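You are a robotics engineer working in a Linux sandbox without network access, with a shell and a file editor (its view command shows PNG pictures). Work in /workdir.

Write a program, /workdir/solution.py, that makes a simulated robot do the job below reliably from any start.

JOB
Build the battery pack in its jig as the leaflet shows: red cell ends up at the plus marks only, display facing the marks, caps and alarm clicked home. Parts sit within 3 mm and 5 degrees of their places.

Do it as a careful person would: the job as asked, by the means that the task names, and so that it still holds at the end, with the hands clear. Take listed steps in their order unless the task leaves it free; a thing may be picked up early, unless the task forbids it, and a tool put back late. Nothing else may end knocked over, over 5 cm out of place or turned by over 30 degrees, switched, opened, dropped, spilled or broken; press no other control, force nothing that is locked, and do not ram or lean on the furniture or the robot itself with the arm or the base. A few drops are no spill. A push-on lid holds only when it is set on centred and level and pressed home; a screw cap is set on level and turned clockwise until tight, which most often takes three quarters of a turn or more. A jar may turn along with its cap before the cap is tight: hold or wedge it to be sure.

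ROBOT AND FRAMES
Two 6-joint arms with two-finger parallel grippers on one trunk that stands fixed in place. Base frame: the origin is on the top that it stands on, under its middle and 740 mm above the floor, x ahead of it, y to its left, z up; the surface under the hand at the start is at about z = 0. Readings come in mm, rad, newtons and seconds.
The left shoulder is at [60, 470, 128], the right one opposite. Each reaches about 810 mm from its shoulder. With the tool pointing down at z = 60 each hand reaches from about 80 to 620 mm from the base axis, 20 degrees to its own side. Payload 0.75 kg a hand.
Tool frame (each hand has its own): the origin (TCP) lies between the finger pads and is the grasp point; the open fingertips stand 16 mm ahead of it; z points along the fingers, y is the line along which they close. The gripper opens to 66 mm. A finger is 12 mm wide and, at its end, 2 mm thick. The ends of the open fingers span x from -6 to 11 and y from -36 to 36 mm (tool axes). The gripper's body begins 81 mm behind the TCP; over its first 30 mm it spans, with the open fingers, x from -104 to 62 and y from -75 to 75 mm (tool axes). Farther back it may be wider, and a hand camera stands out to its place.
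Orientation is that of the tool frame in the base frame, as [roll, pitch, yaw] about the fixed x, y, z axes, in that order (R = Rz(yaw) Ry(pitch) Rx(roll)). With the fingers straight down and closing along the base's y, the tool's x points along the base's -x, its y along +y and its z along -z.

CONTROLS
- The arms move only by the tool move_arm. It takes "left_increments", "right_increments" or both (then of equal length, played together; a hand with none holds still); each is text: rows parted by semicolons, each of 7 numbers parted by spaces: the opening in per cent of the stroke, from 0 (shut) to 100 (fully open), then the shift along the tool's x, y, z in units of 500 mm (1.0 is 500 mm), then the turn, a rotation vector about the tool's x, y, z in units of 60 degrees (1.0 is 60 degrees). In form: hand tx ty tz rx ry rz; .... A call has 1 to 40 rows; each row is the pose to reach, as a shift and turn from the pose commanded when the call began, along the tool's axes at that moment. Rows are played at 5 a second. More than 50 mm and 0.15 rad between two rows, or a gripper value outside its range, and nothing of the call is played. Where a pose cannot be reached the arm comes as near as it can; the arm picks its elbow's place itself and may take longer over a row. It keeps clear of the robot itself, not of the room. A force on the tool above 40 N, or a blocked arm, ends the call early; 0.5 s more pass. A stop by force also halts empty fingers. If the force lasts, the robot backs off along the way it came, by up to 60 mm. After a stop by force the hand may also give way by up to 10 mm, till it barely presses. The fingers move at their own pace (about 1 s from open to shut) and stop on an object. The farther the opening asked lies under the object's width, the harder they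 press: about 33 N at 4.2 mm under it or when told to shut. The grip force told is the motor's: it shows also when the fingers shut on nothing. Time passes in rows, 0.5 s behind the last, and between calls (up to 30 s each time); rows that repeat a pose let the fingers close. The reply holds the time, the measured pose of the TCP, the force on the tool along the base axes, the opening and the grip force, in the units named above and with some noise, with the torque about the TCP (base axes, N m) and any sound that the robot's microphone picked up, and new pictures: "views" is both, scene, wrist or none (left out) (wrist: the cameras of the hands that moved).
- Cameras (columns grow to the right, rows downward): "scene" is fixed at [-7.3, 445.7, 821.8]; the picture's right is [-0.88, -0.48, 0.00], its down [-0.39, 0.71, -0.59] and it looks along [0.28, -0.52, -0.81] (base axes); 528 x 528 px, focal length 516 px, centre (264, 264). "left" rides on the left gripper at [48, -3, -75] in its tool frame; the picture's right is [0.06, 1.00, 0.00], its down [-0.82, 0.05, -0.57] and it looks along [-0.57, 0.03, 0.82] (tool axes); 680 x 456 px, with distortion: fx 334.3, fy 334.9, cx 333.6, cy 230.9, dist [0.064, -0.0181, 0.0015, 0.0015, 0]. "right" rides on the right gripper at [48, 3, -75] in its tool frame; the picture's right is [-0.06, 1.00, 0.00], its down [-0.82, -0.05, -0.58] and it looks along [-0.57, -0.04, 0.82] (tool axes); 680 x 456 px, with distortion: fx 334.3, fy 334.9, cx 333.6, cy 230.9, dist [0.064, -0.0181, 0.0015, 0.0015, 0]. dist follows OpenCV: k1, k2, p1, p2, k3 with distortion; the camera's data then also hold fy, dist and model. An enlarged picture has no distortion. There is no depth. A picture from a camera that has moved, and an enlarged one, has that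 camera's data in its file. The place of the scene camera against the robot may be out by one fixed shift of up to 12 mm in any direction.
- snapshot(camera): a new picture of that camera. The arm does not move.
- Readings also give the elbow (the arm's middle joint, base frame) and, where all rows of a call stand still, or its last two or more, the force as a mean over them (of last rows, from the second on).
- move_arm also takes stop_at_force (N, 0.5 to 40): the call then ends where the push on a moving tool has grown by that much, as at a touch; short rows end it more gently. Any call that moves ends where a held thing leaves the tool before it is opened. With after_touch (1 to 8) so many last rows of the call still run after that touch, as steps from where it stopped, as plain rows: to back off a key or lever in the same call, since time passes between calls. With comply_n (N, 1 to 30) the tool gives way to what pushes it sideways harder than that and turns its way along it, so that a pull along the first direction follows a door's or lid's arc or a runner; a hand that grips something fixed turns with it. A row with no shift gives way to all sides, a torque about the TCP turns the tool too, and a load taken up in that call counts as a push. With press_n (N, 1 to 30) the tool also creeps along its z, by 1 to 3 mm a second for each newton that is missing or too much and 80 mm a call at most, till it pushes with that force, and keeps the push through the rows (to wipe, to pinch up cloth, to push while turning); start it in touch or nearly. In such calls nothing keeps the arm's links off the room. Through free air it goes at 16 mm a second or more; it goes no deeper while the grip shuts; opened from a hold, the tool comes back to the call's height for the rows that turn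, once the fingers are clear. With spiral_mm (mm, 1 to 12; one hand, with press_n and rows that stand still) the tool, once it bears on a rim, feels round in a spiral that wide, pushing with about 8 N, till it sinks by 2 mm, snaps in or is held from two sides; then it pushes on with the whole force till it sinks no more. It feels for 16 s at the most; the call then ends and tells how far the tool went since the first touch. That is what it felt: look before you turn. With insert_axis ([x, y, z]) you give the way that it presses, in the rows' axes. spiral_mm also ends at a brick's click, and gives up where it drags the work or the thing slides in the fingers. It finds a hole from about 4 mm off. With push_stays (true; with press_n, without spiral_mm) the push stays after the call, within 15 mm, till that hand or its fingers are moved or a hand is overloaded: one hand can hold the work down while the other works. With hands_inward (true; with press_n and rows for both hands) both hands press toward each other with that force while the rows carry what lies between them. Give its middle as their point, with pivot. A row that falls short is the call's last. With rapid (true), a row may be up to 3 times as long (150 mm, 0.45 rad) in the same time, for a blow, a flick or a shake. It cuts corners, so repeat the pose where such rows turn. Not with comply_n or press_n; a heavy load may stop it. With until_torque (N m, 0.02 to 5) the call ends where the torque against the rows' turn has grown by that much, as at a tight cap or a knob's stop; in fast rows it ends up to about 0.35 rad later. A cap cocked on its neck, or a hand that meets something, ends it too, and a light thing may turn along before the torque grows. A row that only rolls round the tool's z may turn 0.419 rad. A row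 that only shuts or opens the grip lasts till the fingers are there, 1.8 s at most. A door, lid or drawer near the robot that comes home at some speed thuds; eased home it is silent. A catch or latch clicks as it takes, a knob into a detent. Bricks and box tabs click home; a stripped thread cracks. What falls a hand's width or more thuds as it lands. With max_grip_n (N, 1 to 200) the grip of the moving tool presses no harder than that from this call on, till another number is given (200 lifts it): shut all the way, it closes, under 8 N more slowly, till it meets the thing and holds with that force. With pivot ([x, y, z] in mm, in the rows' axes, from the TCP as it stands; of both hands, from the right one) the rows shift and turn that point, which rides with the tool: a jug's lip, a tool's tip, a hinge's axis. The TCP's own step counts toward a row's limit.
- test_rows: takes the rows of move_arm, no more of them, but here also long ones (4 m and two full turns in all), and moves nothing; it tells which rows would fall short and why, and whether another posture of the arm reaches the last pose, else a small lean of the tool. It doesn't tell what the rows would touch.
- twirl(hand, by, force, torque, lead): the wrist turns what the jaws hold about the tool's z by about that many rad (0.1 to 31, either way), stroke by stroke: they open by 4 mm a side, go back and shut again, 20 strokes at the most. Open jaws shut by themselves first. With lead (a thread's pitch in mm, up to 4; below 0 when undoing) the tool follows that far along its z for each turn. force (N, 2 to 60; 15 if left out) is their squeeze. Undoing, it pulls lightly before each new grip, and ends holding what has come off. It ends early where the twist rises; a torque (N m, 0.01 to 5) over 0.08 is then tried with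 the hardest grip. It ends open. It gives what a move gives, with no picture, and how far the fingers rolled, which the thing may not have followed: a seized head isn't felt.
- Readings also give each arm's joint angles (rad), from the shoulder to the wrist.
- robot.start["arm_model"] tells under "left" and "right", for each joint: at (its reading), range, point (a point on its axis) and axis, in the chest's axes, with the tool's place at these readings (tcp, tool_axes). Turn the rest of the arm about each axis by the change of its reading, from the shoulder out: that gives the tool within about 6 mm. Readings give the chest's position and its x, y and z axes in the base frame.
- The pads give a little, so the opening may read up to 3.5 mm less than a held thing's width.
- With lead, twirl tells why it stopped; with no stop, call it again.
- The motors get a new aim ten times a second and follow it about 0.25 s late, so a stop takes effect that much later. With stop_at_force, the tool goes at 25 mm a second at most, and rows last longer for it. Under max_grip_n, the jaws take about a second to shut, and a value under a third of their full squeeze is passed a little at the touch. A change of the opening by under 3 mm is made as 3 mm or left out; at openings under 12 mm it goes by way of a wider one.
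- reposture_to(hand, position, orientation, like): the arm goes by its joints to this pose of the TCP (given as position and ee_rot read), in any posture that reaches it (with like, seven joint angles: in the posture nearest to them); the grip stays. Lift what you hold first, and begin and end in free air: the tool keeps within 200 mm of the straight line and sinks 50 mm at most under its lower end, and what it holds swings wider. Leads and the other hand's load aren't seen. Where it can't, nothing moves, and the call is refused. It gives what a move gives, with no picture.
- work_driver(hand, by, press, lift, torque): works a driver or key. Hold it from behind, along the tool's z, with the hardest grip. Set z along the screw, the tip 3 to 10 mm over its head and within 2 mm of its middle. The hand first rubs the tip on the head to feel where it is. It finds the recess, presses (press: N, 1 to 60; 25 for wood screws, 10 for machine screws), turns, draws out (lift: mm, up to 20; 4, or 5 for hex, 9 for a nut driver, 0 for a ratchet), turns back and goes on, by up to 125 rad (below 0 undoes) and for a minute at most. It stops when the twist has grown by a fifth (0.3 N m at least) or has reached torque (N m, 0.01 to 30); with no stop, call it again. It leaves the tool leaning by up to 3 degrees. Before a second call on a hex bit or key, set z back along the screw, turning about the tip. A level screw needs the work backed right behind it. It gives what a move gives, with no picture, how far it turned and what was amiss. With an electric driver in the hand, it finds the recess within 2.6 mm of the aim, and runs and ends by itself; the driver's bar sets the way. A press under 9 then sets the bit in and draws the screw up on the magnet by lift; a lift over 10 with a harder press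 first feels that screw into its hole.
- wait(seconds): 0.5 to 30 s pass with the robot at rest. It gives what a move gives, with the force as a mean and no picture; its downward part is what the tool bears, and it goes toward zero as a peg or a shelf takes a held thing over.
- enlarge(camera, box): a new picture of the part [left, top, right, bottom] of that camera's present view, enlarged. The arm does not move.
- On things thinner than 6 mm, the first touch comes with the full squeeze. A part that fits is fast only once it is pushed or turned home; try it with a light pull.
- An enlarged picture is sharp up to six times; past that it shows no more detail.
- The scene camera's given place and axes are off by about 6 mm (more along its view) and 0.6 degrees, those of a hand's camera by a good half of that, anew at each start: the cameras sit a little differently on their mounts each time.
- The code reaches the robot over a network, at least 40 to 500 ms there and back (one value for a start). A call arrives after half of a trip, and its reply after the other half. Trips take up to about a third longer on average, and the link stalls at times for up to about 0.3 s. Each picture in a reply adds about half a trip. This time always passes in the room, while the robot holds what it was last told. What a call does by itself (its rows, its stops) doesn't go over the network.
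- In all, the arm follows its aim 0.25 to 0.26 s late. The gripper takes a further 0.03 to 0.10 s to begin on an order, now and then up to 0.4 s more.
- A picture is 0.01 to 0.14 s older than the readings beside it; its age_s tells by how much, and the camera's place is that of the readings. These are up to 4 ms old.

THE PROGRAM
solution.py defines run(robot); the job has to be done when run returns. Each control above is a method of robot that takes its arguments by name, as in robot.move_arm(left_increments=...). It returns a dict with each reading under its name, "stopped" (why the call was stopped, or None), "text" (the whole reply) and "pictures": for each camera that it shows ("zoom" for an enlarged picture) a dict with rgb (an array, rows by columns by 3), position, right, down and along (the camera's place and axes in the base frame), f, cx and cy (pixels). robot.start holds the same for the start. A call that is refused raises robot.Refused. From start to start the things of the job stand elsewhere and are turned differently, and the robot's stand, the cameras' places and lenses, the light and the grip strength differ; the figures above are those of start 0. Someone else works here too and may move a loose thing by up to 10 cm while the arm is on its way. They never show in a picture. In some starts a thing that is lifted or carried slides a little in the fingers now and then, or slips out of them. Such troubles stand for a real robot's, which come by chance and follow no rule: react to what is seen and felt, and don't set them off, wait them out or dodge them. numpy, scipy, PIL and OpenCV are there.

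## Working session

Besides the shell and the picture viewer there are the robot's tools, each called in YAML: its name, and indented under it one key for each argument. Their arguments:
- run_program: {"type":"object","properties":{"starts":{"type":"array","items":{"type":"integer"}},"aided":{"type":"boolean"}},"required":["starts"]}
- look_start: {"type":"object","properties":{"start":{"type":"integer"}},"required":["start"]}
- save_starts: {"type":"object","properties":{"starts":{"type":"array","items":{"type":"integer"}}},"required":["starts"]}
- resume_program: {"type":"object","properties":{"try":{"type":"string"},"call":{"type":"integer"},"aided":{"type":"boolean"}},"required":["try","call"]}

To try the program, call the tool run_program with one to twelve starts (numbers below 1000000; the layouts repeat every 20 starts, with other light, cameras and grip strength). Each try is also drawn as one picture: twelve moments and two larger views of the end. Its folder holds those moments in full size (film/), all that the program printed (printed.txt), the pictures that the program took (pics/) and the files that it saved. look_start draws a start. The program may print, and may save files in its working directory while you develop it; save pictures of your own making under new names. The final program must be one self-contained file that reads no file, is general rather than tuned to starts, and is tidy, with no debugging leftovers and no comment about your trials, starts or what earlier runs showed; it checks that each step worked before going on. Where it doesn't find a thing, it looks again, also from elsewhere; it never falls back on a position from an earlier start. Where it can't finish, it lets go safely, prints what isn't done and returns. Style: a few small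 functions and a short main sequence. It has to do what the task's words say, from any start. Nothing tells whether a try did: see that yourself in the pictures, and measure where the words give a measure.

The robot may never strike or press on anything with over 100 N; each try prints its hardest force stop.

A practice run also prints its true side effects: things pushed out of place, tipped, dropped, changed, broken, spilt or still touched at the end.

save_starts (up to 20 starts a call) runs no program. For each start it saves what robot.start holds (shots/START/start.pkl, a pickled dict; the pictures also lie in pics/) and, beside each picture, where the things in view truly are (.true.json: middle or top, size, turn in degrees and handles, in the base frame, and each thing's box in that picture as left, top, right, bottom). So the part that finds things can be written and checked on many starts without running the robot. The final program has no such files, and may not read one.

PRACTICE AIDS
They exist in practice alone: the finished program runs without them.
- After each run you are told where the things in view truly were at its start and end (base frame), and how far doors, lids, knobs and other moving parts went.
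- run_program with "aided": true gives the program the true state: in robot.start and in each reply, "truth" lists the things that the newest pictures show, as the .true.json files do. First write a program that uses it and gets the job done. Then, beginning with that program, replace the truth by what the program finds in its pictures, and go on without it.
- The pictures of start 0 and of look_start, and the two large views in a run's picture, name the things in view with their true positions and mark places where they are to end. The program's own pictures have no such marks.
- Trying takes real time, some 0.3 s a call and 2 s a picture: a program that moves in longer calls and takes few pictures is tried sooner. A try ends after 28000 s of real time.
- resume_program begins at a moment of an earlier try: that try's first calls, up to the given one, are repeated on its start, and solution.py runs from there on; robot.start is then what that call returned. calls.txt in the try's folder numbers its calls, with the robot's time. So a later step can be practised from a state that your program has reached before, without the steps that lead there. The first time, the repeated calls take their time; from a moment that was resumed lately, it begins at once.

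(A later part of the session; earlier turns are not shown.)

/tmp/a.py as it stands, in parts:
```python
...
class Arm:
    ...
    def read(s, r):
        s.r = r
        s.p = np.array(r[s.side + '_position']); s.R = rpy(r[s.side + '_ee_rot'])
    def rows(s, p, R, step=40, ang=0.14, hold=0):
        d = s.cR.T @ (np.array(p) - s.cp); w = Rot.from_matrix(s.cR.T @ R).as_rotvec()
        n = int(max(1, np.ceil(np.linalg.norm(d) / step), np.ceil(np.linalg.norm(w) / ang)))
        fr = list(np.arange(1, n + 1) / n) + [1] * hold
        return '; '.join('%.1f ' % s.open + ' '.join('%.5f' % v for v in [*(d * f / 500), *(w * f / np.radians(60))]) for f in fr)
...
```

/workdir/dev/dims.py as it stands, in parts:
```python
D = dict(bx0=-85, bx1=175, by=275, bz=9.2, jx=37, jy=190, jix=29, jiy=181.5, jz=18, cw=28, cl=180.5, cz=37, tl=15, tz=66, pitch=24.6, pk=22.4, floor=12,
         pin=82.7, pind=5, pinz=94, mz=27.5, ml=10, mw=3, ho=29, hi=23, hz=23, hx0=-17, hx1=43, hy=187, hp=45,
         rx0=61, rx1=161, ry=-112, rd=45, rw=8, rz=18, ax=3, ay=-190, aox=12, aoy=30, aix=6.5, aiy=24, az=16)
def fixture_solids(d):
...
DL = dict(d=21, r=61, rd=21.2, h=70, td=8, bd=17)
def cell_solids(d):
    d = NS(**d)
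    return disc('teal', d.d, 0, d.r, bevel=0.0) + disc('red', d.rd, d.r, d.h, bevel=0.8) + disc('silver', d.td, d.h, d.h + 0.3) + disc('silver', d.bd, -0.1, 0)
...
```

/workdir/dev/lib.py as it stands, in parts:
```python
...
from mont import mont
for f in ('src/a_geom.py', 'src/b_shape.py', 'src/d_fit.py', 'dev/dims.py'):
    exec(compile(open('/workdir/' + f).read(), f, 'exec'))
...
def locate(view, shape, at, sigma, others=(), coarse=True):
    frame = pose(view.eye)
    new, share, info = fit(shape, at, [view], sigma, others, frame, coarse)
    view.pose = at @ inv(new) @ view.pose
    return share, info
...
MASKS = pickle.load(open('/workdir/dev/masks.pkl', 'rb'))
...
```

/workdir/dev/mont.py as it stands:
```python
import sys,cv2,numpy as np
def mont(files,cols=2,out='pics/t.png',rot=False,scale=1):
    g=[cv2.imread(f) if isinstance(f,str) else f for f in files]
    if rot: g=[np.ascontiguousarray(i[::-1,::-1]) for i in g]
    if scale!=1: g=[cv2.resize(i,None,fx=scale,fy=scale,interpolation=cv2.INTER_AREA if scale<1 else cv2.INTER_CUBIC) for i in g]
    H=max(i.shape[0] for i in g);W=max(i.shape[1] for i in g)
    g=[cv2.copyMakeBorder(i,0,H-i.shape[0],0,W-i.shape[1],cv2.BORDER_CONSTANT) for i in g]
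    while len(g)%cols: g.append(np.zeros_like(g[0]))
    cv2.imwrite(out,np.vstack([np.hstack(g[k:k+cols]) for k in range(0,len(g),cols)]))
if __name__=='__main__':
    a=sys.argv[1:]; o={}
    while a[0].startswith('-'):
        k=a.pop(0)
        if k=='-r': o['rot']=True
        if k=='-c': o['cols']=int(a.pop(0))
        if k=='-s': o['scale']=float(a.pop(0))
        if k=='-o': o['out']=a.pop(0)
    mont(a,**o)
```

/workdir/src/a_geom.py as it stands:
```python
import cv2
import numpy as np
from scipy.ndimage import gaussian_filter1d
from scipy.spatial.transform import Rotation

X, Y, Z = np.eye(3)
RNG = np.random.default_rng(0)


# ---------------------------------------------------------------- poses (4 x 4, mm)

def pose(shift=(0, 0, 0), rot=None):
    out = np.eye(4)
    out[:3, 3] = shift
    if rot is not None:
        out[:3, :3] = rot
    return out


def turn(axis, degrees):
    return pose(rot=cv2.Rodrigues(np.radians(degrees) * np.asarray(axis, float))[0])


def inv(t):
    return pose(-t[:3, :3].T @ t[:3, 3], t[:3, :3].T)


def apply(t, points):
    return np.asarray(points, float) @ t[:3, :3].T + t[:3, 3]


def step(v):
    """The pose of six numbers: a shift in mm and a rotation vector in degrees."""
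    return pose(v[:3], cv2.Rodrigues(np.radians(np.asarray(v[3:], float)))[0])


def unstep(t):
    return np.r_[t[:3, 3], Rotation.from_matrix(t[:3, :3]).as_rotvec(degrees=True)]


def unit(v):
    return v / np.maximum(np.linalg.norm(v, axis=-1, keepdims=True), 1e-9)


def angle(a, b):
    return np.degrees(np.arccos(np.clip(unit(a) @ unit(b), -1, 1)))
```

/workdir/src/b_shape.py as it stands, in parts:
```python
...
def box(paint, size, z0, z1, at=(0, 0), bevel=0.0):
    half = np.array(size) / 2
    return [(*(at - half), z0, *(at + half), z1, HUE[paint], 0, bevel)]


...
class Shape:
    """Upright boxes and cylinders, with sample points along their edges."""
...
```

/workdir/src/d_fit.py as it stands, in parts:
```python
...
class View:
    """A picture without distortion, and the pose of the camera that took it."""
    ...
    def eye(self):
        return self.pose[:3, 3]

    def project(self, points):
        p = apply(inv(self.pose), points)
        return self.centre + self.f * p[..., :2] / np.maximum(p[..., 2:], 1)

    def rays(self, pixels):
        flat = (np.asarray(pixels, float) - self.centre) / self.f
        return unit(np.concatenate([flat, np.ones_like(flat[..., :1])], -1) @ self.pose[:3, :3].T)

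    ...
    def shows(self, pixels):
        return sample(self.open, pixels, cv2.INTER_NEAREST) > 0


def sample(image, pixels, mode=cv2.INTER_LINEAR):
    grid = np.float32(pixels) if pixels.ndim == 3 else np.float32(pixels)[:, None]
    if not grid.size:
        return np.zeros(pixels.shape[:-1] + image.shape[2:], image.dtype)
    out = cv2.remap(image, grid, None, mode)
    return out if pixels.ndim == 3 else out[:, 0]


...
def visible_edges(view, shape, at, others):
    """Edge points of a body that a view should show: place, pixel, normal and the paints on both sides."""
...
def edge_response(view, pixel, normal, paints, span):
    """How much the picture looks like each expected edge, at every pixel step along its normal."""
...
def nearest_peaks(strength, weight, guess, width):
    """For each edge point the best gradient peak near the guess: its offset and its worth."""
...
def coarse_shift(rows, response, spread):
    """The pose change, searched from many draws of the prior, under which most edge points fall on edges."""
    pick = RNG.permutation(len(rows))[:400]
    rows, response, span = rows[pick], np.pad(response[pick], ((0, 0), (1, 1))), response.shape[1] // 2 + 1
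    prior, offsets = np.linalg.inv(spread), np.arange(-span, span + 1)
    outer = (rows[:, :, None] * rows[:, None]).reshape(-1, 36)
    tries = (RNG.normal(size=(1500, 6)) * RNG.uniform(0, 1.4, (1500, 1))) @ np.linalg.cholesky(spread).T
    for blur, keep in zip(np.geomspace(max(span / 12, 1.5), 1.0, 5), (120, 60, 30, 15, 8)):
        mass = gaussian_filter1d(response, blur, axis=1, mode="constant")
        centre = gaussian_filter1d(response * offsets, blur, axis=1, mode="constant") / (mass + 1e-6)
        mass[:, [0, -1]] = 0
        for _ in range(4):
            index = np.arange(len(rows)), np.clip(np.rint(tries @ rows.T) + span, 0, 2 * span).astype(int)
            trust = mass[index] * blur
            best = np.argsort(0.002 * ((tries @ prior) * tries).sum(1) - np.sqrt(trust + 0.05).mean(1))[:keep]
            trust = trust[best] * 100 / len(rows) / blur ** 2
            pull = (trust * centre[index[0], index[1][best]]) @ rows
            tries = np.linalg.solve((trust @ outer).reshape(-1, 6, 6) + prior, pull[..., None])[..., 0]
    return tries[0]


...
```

View /workdir/pics/t.png

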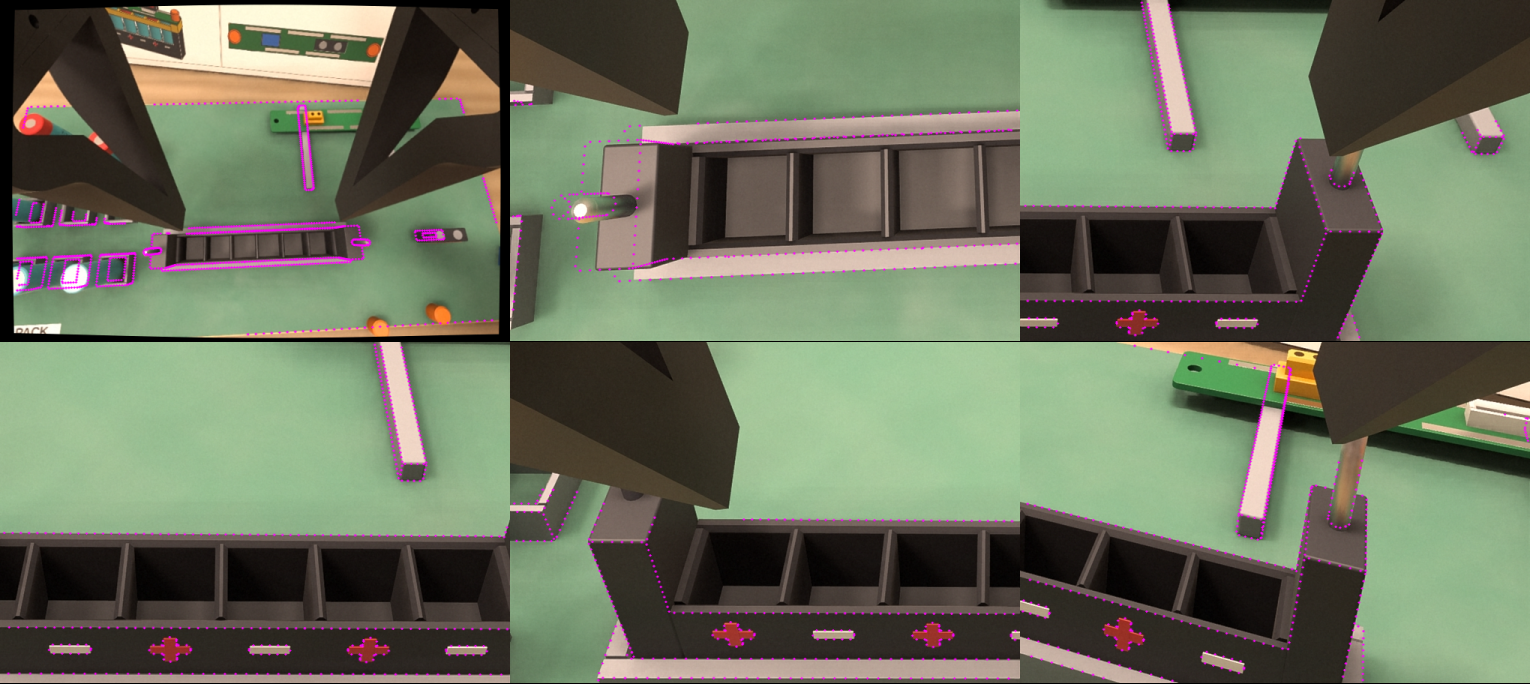

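```bash
cd /workdir; cat >> dev/dims.py <<'EOF'
D.update(bx0=-82.8, bx1=172.9, by=272.8, jx=40.7, jy=193.1, jix=29.5, jiy=181.5, jz=19.7, cw=28, cl=180, cz=38.7, tl=13.3, tz=66.5, pin=83.5, pind=4.8, pinz=94, mz=29.5, ml=10.2, mw=3.2,
  ho=28.7, hi=22.7, hz=22.8, hy=187.2, rx0=58.7, rx1=163.5, ry=-112, rd=50, rw=8, rz=17.7, ax=3.3, ay=-189.9, aox=11.5, aoy=27.3, aix=4.4, aiy=19.7, az=16.2)
EOF
python3 - <<'EOF'
s=open('src/d_fit.py').read()
s=s.replace('''    pick = RNG.permutation(len(rows))[:400]
''','''    rarity = ((rows @ np.linalg.inv(rows.T @ rows + np.linalg.inv(spread))) * rows).sum(1)
    pick = RNG.choice(len(rows), 400, p=rarity / rarity.sum())
''')
open('src/d_fit.py','w').write(s)
EOF
cat > dev/armdata.py <<'EOF'
exec(open('/workdir/dev/lib.py').read())
S=Shape(fixture_solids(D),2.0); at=pose((282,-25,0)); cell=Shape(cell_solids(DL))
others=[(cell,pose((x,y,9.2))) for x,y in ((265,207),(265,117),(397,176),(265,162),(379,113),(325,207))]
others+=[(Shape(box('pcb',(28,181),18,21)),pose((423,-137,0))),(Shape(box('black',(13,38),16,40)),pose((285,-215,0)))]
log=pickle.load(open('runs/004_start0/log.pkl','rb')); out=[]
for l in log:
    if l['tag']=='scene': continue
    r=l['r']; sd=l['side']
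    v=View(r['pictures'][sd]); v.open[MASKS[sd]]=0; p0=v.pose.copy()
    locate(v,S,at,[8,8,8,3,3,3],others); locate(v,S,at,[3,3,3,1,1,1],others); sh,info=locate(v,S,at,[3,3,3,1,1,1],others,False)
    out.append(dict(side=sd,tag=l['tag'],read=p0,true=v.pose,share=sh,info=info,q=np.delete(r[sd+'_joint angles'],2),cp=l['cp'],tcp=pose(r[sd+'_position'],Rotation.from_euler('xyz',r[sd+'_ee_rot']).as_matrix())))
pickle.dump(out,open('dev/armdata.pkl','wb'))
EOF
python3 dev/armdata.py; cat > dev/armfit.py <<'EOF'
exec(open('/workdir/dev/lib.py').read())
from scipy.optimize import least_squares
data=pickle.load(open('dev/armdata.pkl','rb'))
def chain(side,q):
    s=-1 if side=='left' else 1; q=np.degrees(q); F=[]
    T=pose((60,-470*s,128))
    for shift,ax,a in (((0,0,0),s*Z,q[0]),((0,0,0),Y,q[1]),((60,0,300),Y,q[2]),((0,0,300),s*Z,q[3]),((0,0,0),Y,q[4]),((0,0,0),s*Z,q[5])):
        T=T@pose(shift); F.append((T[:3,3].copy(),T[:3,:3]@ax)); T=T@turn(ax,a)
    return F,T@pose((0,0,199.7))
def grav(side,q):
    F,T=chain(side,q); w=F[4][0]; e=F[2][0]; sh=F[1][0]
    ms=[((sh+e)/2+ (e-sh)*0.2,0.8,1),(e+(w-e)*0.6,0.75,2),(apply(T,(-8,0,-120)),0.75,5)]
    return np.array([sum(m*9.81e-3*np.cross(p-F[j][0],-Z)@F[j][1] for p,m,k in ms if k>=j) for j in range(6)])
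def feats(d,kind):
    F,T=chain(d['side'],d['q']); p=apply(d['tcp'],(0,0,0)); R=d['tcp'][:3,:3]
    J=np.array([np.r_[np.radians(np.cross(a,p-o)),a] for o,a in F]).T
    g=grav(d['side'],d['q'])
    cols=[J]
    if 'm' in kind: cols+=[np.block([[R,np.zeros((3,3))],[np.zeros((3,3)),R]])]
    if 'b' in kind: cols+=[np.c_[np.r_[np.eye(3),np.zeros((3,3))],np.array([np.r_[np.radians(np.cross(a,p-F[0][0])),a] for a in (X,Y)]).T]]
    if 'g' in kind: cols+=[(J*g)[:,1:5]]
    if 's' in kind: cols+=[(J*np.tanh(g/0.05))[:,3:]]
    if 'k' in kind: cols+=[J*(d['q']-[0.9,0.2,1.3,0,1.6,0])]
    if 'h' in kind: cols+=[J*np.sin(d['q']),J*np.cos(d['q'])]
    return np.hstack(cols)
def err(d):
    true=d['true']@inv(d['read'])@d['tcp']
    return np.r_[true[:3,3]-d['tcp'][:3,3],Rotation.from_matrix(true[:3,:3]@d['tcp'][:3,:3].T).as_rotvec(degrees=True)]
if __name__=='__main__':
  for side in ('right','left'):
    ds=[d for d in data if d['side']==side and d['tag']=='cal']; E=np.array([err(d) for d in ds]); W=np.array([1,1,1,3,3,3.])
    print(side,'share',np.round([d['share'] for d in ds],2).min(),'raw rms',np.sqrt((E**2).mean(0)))
    for kind in ('j','jm','jmb','jmg','jmgs','jmgk','jmgsb','jmgsbk'):
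        A=np.array([feats(d,kind) for d in ds]); n=A.shape[2]
        def sol(idx):
            a=(A[idx]*W[:,None]).reshape(-1,n); return np.linalg.solve(a.T@a+np.eye(n)*0.1,a.T@(E[idx]*W).ravel())
        x=sol(np.arange(len(ds))); loo=np.array([E[i]-A[i]@sol(np.delete(np.arange(len(ds)),i)) for i in range(len(ds))])
        print(' ',kind,'loo rms',np.sqrt((loo**2).mean(0)), x if kind in('jmg','jmgs','jmgk') else '')
  hs=[d for d in data if d['tag']=='hyst']; e0=np.mean([err(d) for d in hs],0)
  for d in hs[::2]: print(d['cp'],err(d)-e0)
EOF
python3 dev/armfit.py
```

```text
right share 0.56 raw rms [4.24 5.06 9.35 1.87 1.03 2.31]
  j loo rms [2.37 2.68 1.14 0.43 0.59 0.37] 
  jm loo rms [1.43 1.29 1.07 0.16 0.37 0.11] 
  jmb loo rms [1.41 0.71 0.53 0.15 0.33 0.11] 
  jmg loo rms [1.47 1.18 0.61 0.23 0.32 0.11] [ -0.09   0.96  -2.66  -1.63   1.29  -1.39   0.99  -0.06 -11.17  -0.18  -0.62  -1.11  -0.06   0.65  -1.33  -0.51]
  jmgs loo rms [1.48 1.17 0.6  0.24 0.32 0.1 ] [ -0.09   0.96  -2.68  -1.62   1.3   -1.38   0.96  -0.06 -11.15  -0.18  -0.63  -1.12  -0.06   0.66  -0.45  -0.11  -0.12  -0.04   0.2 ]
  jmgk loo rms [1.49 1.1  0.58 0.22 0.34 0.12] [ -0.07   1.28  -1.77  -1.64   1.34  -1.35   0.86  -0.07 -10.98  -0.18  -0.64  -1.16  -0.12   0.38  -0.98   0.2   -0.1    0.84   0.73   0.08   0.81  -0.03]
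  jmgsb loo rms [1.41 0.76 0.5  0.17 0.33 0.1 ] 
  jmgsbk loo rms [1.42 0.77 0.51 0.17 0.33 0.09] 
left share 0.59 raw rms [4.26 2.27 1.83 0.6  1.14 1.74]
  j loo rms [2.42 2.01 1.14 0.31 0.3  0.13] 
  jm loo rms [0.71 0.89 0.71 0.16 0.21 0.09] 
  jmb loo rms [0.72 0.74 0.59 0.15 0.17 0.08] 
  jmg loo rms [0.71 0.83 0.68 0.17 0.16 0.08] [-0.67  0.8  -0.37  0.76  1.02  0.57 -3.9   0.46 -1.47 -0.11 -0.44 -0.69 -0.03 -0.05 -0.73  0.31]
  jmgs loo rms [0.71 0.82 0.69 0.17 0.17 0.08] [-0.67  0.81 -0.39  0.76  1.01  0.56 -3.82  0.46 -1.49 -0.11 -0.42 -0.7  -0.03 -0.04 -0.34 -0.22 -0.07  0.07 -0.07]
  jmgk loo rms [0.69 0.83 0.7  0.16 0.18 0.08] [-0.62  0.56  0.5   0.78  0.98  0.57 -3.76  0.54 -2.11 -0.12 -0.47 -0.71  0.02 -0.28 -0.18 -0.18 -0.24 -0.26  0.05  0.16 -0.16  0.01]
  jmgsb loo rms [0.74 0.74 0.62 0.15 0.16 0.08] 
  jmgsbk loo rms [0.7  0.75 0.65 0.15 0.17 0.07] 
[277. -40. 150.] [-0.07  0.05  0.13 -0.04  0.02 -0.07]
[281. -40. 150.] [-0.1  -0.05 -0.05 -0.01  0.04 -0.02]
[277. -40. 150.] [-0.09 -0.02  0.06 -0.02  0.07 -0.04]
[273. -40. 150.] [ 0.17  0.21 -0.06 -0.01 -0.03 -0.  ]
[269. -40. 150.] [ 0.18  0.02  0.14  0.02  0.08 -0.04]
[273. -40. 150.] [-0.05  0.16  0.23  0.02  0.01  0.03]
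[275. -38. 150.] [-0.04 -0.11  0.1   0.   -0.03 -0.02]
[275. -34. 150.] [-0.03 -0.18 -0.23  0.02 -0.05 -0.03]
[275. -38. 150.] [ 0.06  0.16  0.03 -0.01 -0.01 -0.01]
[275. -42. 150.] [-0.05  0.2   0.11  0.01  0.04  0.02]
[275. -46. 150.] [ 0.06 -0.02  0.02 -0.    0.01  0.05]
[275. -42. 150.] [-0.03 -0.07  0.02  0.    0.03  0.02]
[275. -40. 152.] [ 0.03  0.02  0.02  0.01 -0.03  0.01]
[275. -40. 156.] [0.1  0.12 0.22 0.   0.01 0.  ]
[275. -40. 152.] [ 0.01 -0.04 -0.09 -0.02  0.03 -0.03]
[275. -40. 148.] [ 0.05 -0.11 -0.11 -0.01 -0.02 -0.  ]
[275. -40. 144.] [-0.01 -0.1  -0.2   0.   -0.05  0.02]
[275. -40. 148.] [-0.11 -0.26  0.17 -0.01 -0.04  0.03]
```

```bash
cd /workdir
cat > /tmp/t.py <<'EOF'
exec(open('/workdir/dev/lib.py').read())
a=pickle.load(open('runs/005_start0/log.pkl','rb'))
fs=[l for l in a if l['tag']=='finger']
print([l['r']['right_gripper_width'] for l in fs])
g=lambda im:np.uint8(255*(im[:,:,::-1]/255.)**0.6)
mont([g(View(fs[k]['r']['pictures']['right']).rgb) for k in (0,3)]+[g(fs[k]['zooms'][0]['rgb']) for k in (1,2)],cols=2)
print([(l['zooms'][0]['f'],l['zooms'][0]['cx'],l['zooms'][0]['cy']) for l in fs])
EOF
python3 /tmp/t.py
```

```text
[66.1, 39.9, 20.1, 0.0, 65.7]
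[(816.2, 325.5, 316.6), (816.2, 325.5, 316.6), (816.2, 325.5, 316.6), (816.2, 325.5, 316.6), (816.2, 325.5, 316.6)]
```

View /workdir/pics/t.png

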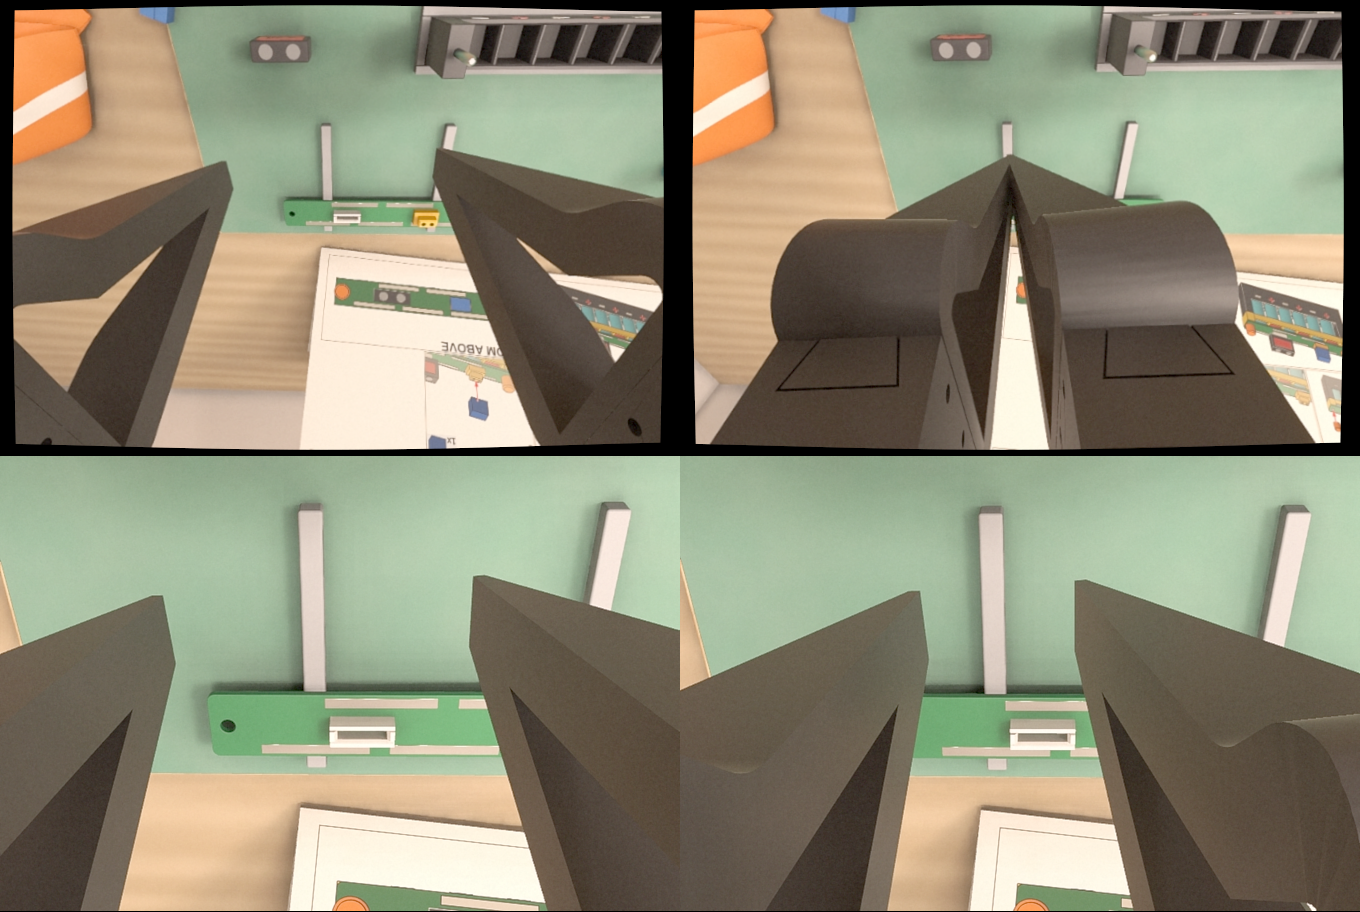

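```bash
cd /workdir; cat > /tmp/t.py <<'EOF'
exec(open('/workdir/dev/lib.py').read())
from scipy.optimize import least_squares
a=pickle.load(open('runs/005_start0/log.pkl','rb'))
fs=[l for l in a if l['tag']=='finger']
def toolview(l,pic):
    r=l['r']; v=View(pic); T=pose(r['right_position'],Rotation.from_euler('xyz',r['right_ee_rot']).as_matrix()); v.pose=inv(T)@View(r['pictures']['right']).pose; return v
# params: P1(x,z) P2(x,z) Cend(x at z=-30) A0(x,y,z) A1(x,y at z=-25), y0, yslope
def segs(p,w,s):
    y=lambda z,t=0: p[10]+s*(w/2+t+p[11]+p[12]*(16-z))
    P1=np.array([p[0],y(p[1]),p[1]]);P2=np.array([p[2],y(p[3]),p[3]]);C=np.array([p[4],y(-30),-30])
    A0=np.array([p[0],y(p[1],p[5]),p[1]]);A1=np.array([p[8],y(-10,p[9]),-10])
    return [(P1,P2),(P2,C),(A0,A1)]
p=np.array([3,18.5,-7,18.5,-18,1.5,0,0,10,11,0,0,0.])
views=[(toolview(l,l['zooms'][0]),l['r']['right_gripper_width']) for l in fs if l['r']['right_gripper_width']>5]
def meas(p,span):
    out=[]
    for v,w in views:
        g=np.float32(v.rgb.max(2))
        for s in(-1,1):
            for k,(A,B) in enumerate(segs(p,w,s)):
                t=np.linspace(0.2,0.8,10)[:,None] if k==0 else np.linspace(0.1,0.95,20)[:,None]
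                px=v.project(A+t*(B-A)); d=unit(px[-1]-px[0]); n=d[::-1]*(1,-1)
                o=np.arange(-span,span+.1,0.25); pr=sample(g,px[:,None]+o[None,:,None]*n); gr=np.abs(pr[:,8:]-pr[:,:-8]); i=gr.argmax(1)
                ok=v.shows(px+span*n)&v.shows(px-span*n)&(gr.max(1)>25)
                if ok.sum()>3: out.append((v,w,s,k,(px+o[i+4,None]*n)[ok]))
    return out
def res(p,M):
    r=[]
    for v,w,s,k,q in M:
        A,B=v.project(np.array(segs(p,w,s)[k])); n=unit(B-A)[::-1]*(1,-1); r+=list((q-A)@n)
    return np.r_[r,(p[1]-p[3])*1,(p-p0)*0.05]
p0=p.copy()
for span in (40,20,8,4):
    M=meas(p,span); o=least_squares(res,p,args=(M,),loss='soft_l1'); p=o.x; print(p,np.median(np.abs(o.fun)))
# focal length check
S=Shape(fixture_solids(D),2.0); at=pose((282,-25,0)); data=pickle.load(open('dev/armdata.pkl','rb')); log=pickle.load(open('runs/004_start0/log.pkl','rb'))
for side,idx in (('right',range(2,20,2)),('left',range(60,78,2))):
  for k in (0.98,0.99,1,1.01,1.02):
    sh=[]
    for i in idx:
        v=View(log[i]['r']['pictures'][side]); v.open[MASKS[side]]=0; v.pose=data[i]['true']; v.f*=k
        for _ in range(2): s,_=locate(v,S,at,[3,3,3,1,1,1],coarse=False)
        pt,px,n,pa=visible_edges(v,S,at,()); wh,wo=nearest_peaks(*edge_response(v,px,n,pa,6),np.zeros(len(px)),1.0); sh.append(np.sqrt((wh**2*wo).sum()/wo.sum()))
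    print(side,k,np.mean(sh).round(4))
EOF
python3 /tmp/t.py
```

```text
[ -5.28  20.38  -5.28  20.38 -24.27   1.5   -0.     0.    10.    11.    -0.91   0.81   0.1 ] 0.7930423093366572
[ -5.21  20.25  -5.2   20.25 -24.22   1.5   -0.     0.    10.    11.    -0.88   0.78   0.1 ] 0.12249032021737764
[ -5.38  20.42  -5.39  20.41 -24.04   1.5   -0.     0.    10.    11.    -0.89   0.88   0.1 ] 0.40895901589785966
[ -5.21  20.09  -5.22  20.11 -24.63   1.5   -0.    -0.    10.    11.    -0.88   0.8    0.11] 0.11599979569407537
right 0.98 0.521
right 0.99 0.5156
right 1 0.5299
right 1.01 0.56
right 1.02 0.5873
left 0.98 0.549
left 0.99 0.5499
left 1 0.5594
left 1.01 0.5748
left 1.02 0.5895
```

```bash
cd /workdir; python3 - <<'EOF'
s=open('/tmp/t.py').read()
s=s[:s.index('# focal length check')]
s=s.replace("def meas(p,span):","""v40=views[1][0]; v20=views[2][0]
def tri(a,b,s):
    ra,rb=v40.rays(np.array(a)),v20.rays(np.array(b)); ea,eb=v40.eye-s*39.9/2*Y,v20.eye-s*20.1/2*Y
    t=np.linalg.lstsq(np.c_[ra,-rb],eb-ea,rcond=None)[0]; return ea+ra*t[0]
print('P1',tri((162,140),(239,136),-1),tri((473,121),(395,125),1),'P2',tri((175,207),(248,203),-1),tri((470,190),(395,193),1),'A0',tri((152,140),(229,136),-1),tri((484,120),(406,124),1))
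print('notch',tri((132,254),(217,249),-1),tri((510,232),(423,236),1),'bulge',tri((65,317),(65,317),-1)*0)
p[:4]=[3.5,20,-5.5,20.3];p[4]=-23;p[10]=-0.8;p[5]=1.3;p[8]=10;p[9]=11.5
def meas(p,span):""").replace("(40,20,8,4)","(14,10,6,4)").replace("(p-p0)*0.05","(p-p0)*0.3")
s+='''
ims=[]
for v,w in views[:3]:
    im=v.rgb[:,:,::-1].copy()
    for s in (-1,1):
        for A,B in segs(p,w,s):
            for q in v.project(A+np.linspace(0,1,12)[:,None]*(B-A)): cv2.circle(im,tuple(np.int32(q+.5)),2,(255,0,255),-1)
    ims.append(im)
mont(ims,cols=3,scale=0.7)
'''
open('/tmp/t.py','w').write(s)
EOF
python3 /tmp/t.py
```

```text
P1 [ 7.67 -0.33 21.53] [ 6.04 -0.67 25.92] P2 [-1.77 -0.26 21.59] [-3.22 -0.84 24.73] A0 [ 7.77 -1.56 21.47] [ 6.05  0.76 26.01]
notch [ 1.16 -2.16  4.76] [-0.5   1.23  8.11] bulge [-0. -0.  0.]
[ -1.74  24.85  -2.06  24.66 -24.94   1.3    0.    -0.    10.    11.5   -0.93   0.54   0.07] 1.1904919823828548
[ -2.66  26.26  -2.88  26.7  -24.08   1.3   -0.    -0.    10.    11.5   -0.9    0.85   0.1 ] 0.6061340459174656
[  3.5   20.08  -5.17  20.09 -24.45   1.3    0.     0.    10.    11.5   -0.88   0.76   0.1 ] 0.6831454234105889
[  3.5   20.1   -5.26  20.11 -24.19   1.3    0.    -0.    10.    11.5   -0.88   0.8    0.1 ] 0.6523283771551215
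```

View /workdir/pics/t.png

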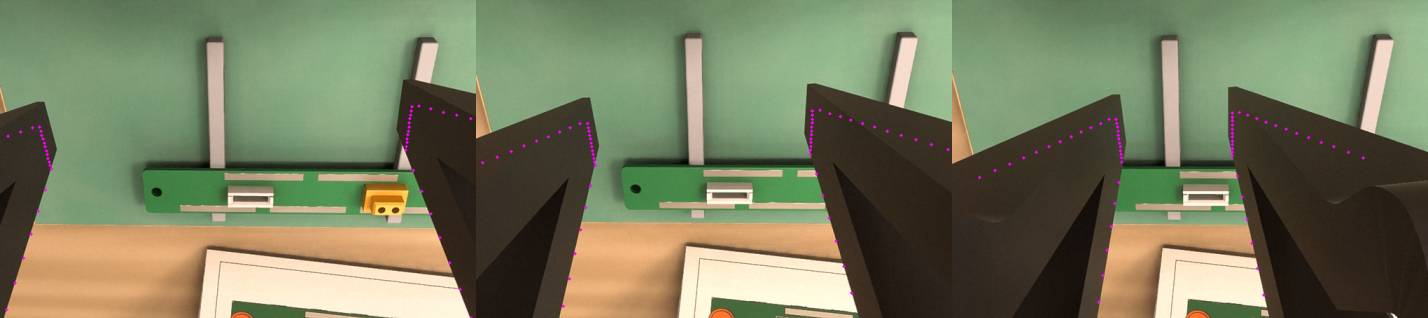

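```bash
cd /workdir; sed -i 's/^p\[:4\]=.*/p[:4]=[6.9,23.6,-2.5,23.4];p[4]=-22;p[10]=-0.5;p[5]=1.3;p[8]=17;p[9]=12;p[12]=0.1;p[11]=0.75/; s/(14,10,6,4)/(16,12,8,6,4,4)/' /tmp/t.py; python3 /tmp/t.py | tail -3; cat > /tmp/u.py <<'EOF'
exec(open('/workdir/dev/lib.py').read())
a=pickle.load(open('runs/005_start0/log.pkl','rb'))
hs=[l for l in a if l['tag']=='hand']
print([ (l['pose'][0], l['zooms'][1]['f'], np.linalg.norm(l['pose'][0]-l['zooms'][1]['position'])) for l in hs])
EOF
python3 /tmp/u.py
```

```text
[  6.65  24.61  -3.45  24.81 -24.63   1.52   0.    -0.    13.59  11.59  -0.89   0.81   0.11] 0.7985985121959519
[  7.32  24.59  -3.42  24.83 -24.67  -0.22  -0.    -0.    13.02  13.03  -0.89   0.81   0.11] 0.739879223376221
[  6.78  24.61  -3.44  24.89 -24.64   1.14  -0.     0.    13.42  11.97  -0.89   0.82   0.11] 0.7608769122290355
[(array([ 297.1, -203.5,  170.9]), 1432.1, np.float64(433.46502742435865)), (array([ 298.8, -201. ,  171.2]), 1433.2, np.float64(431.1033402793349)), (array([ 299.1, -200.5,  171.2]), 1432.1, np.float64(430.53908068838535))]
```

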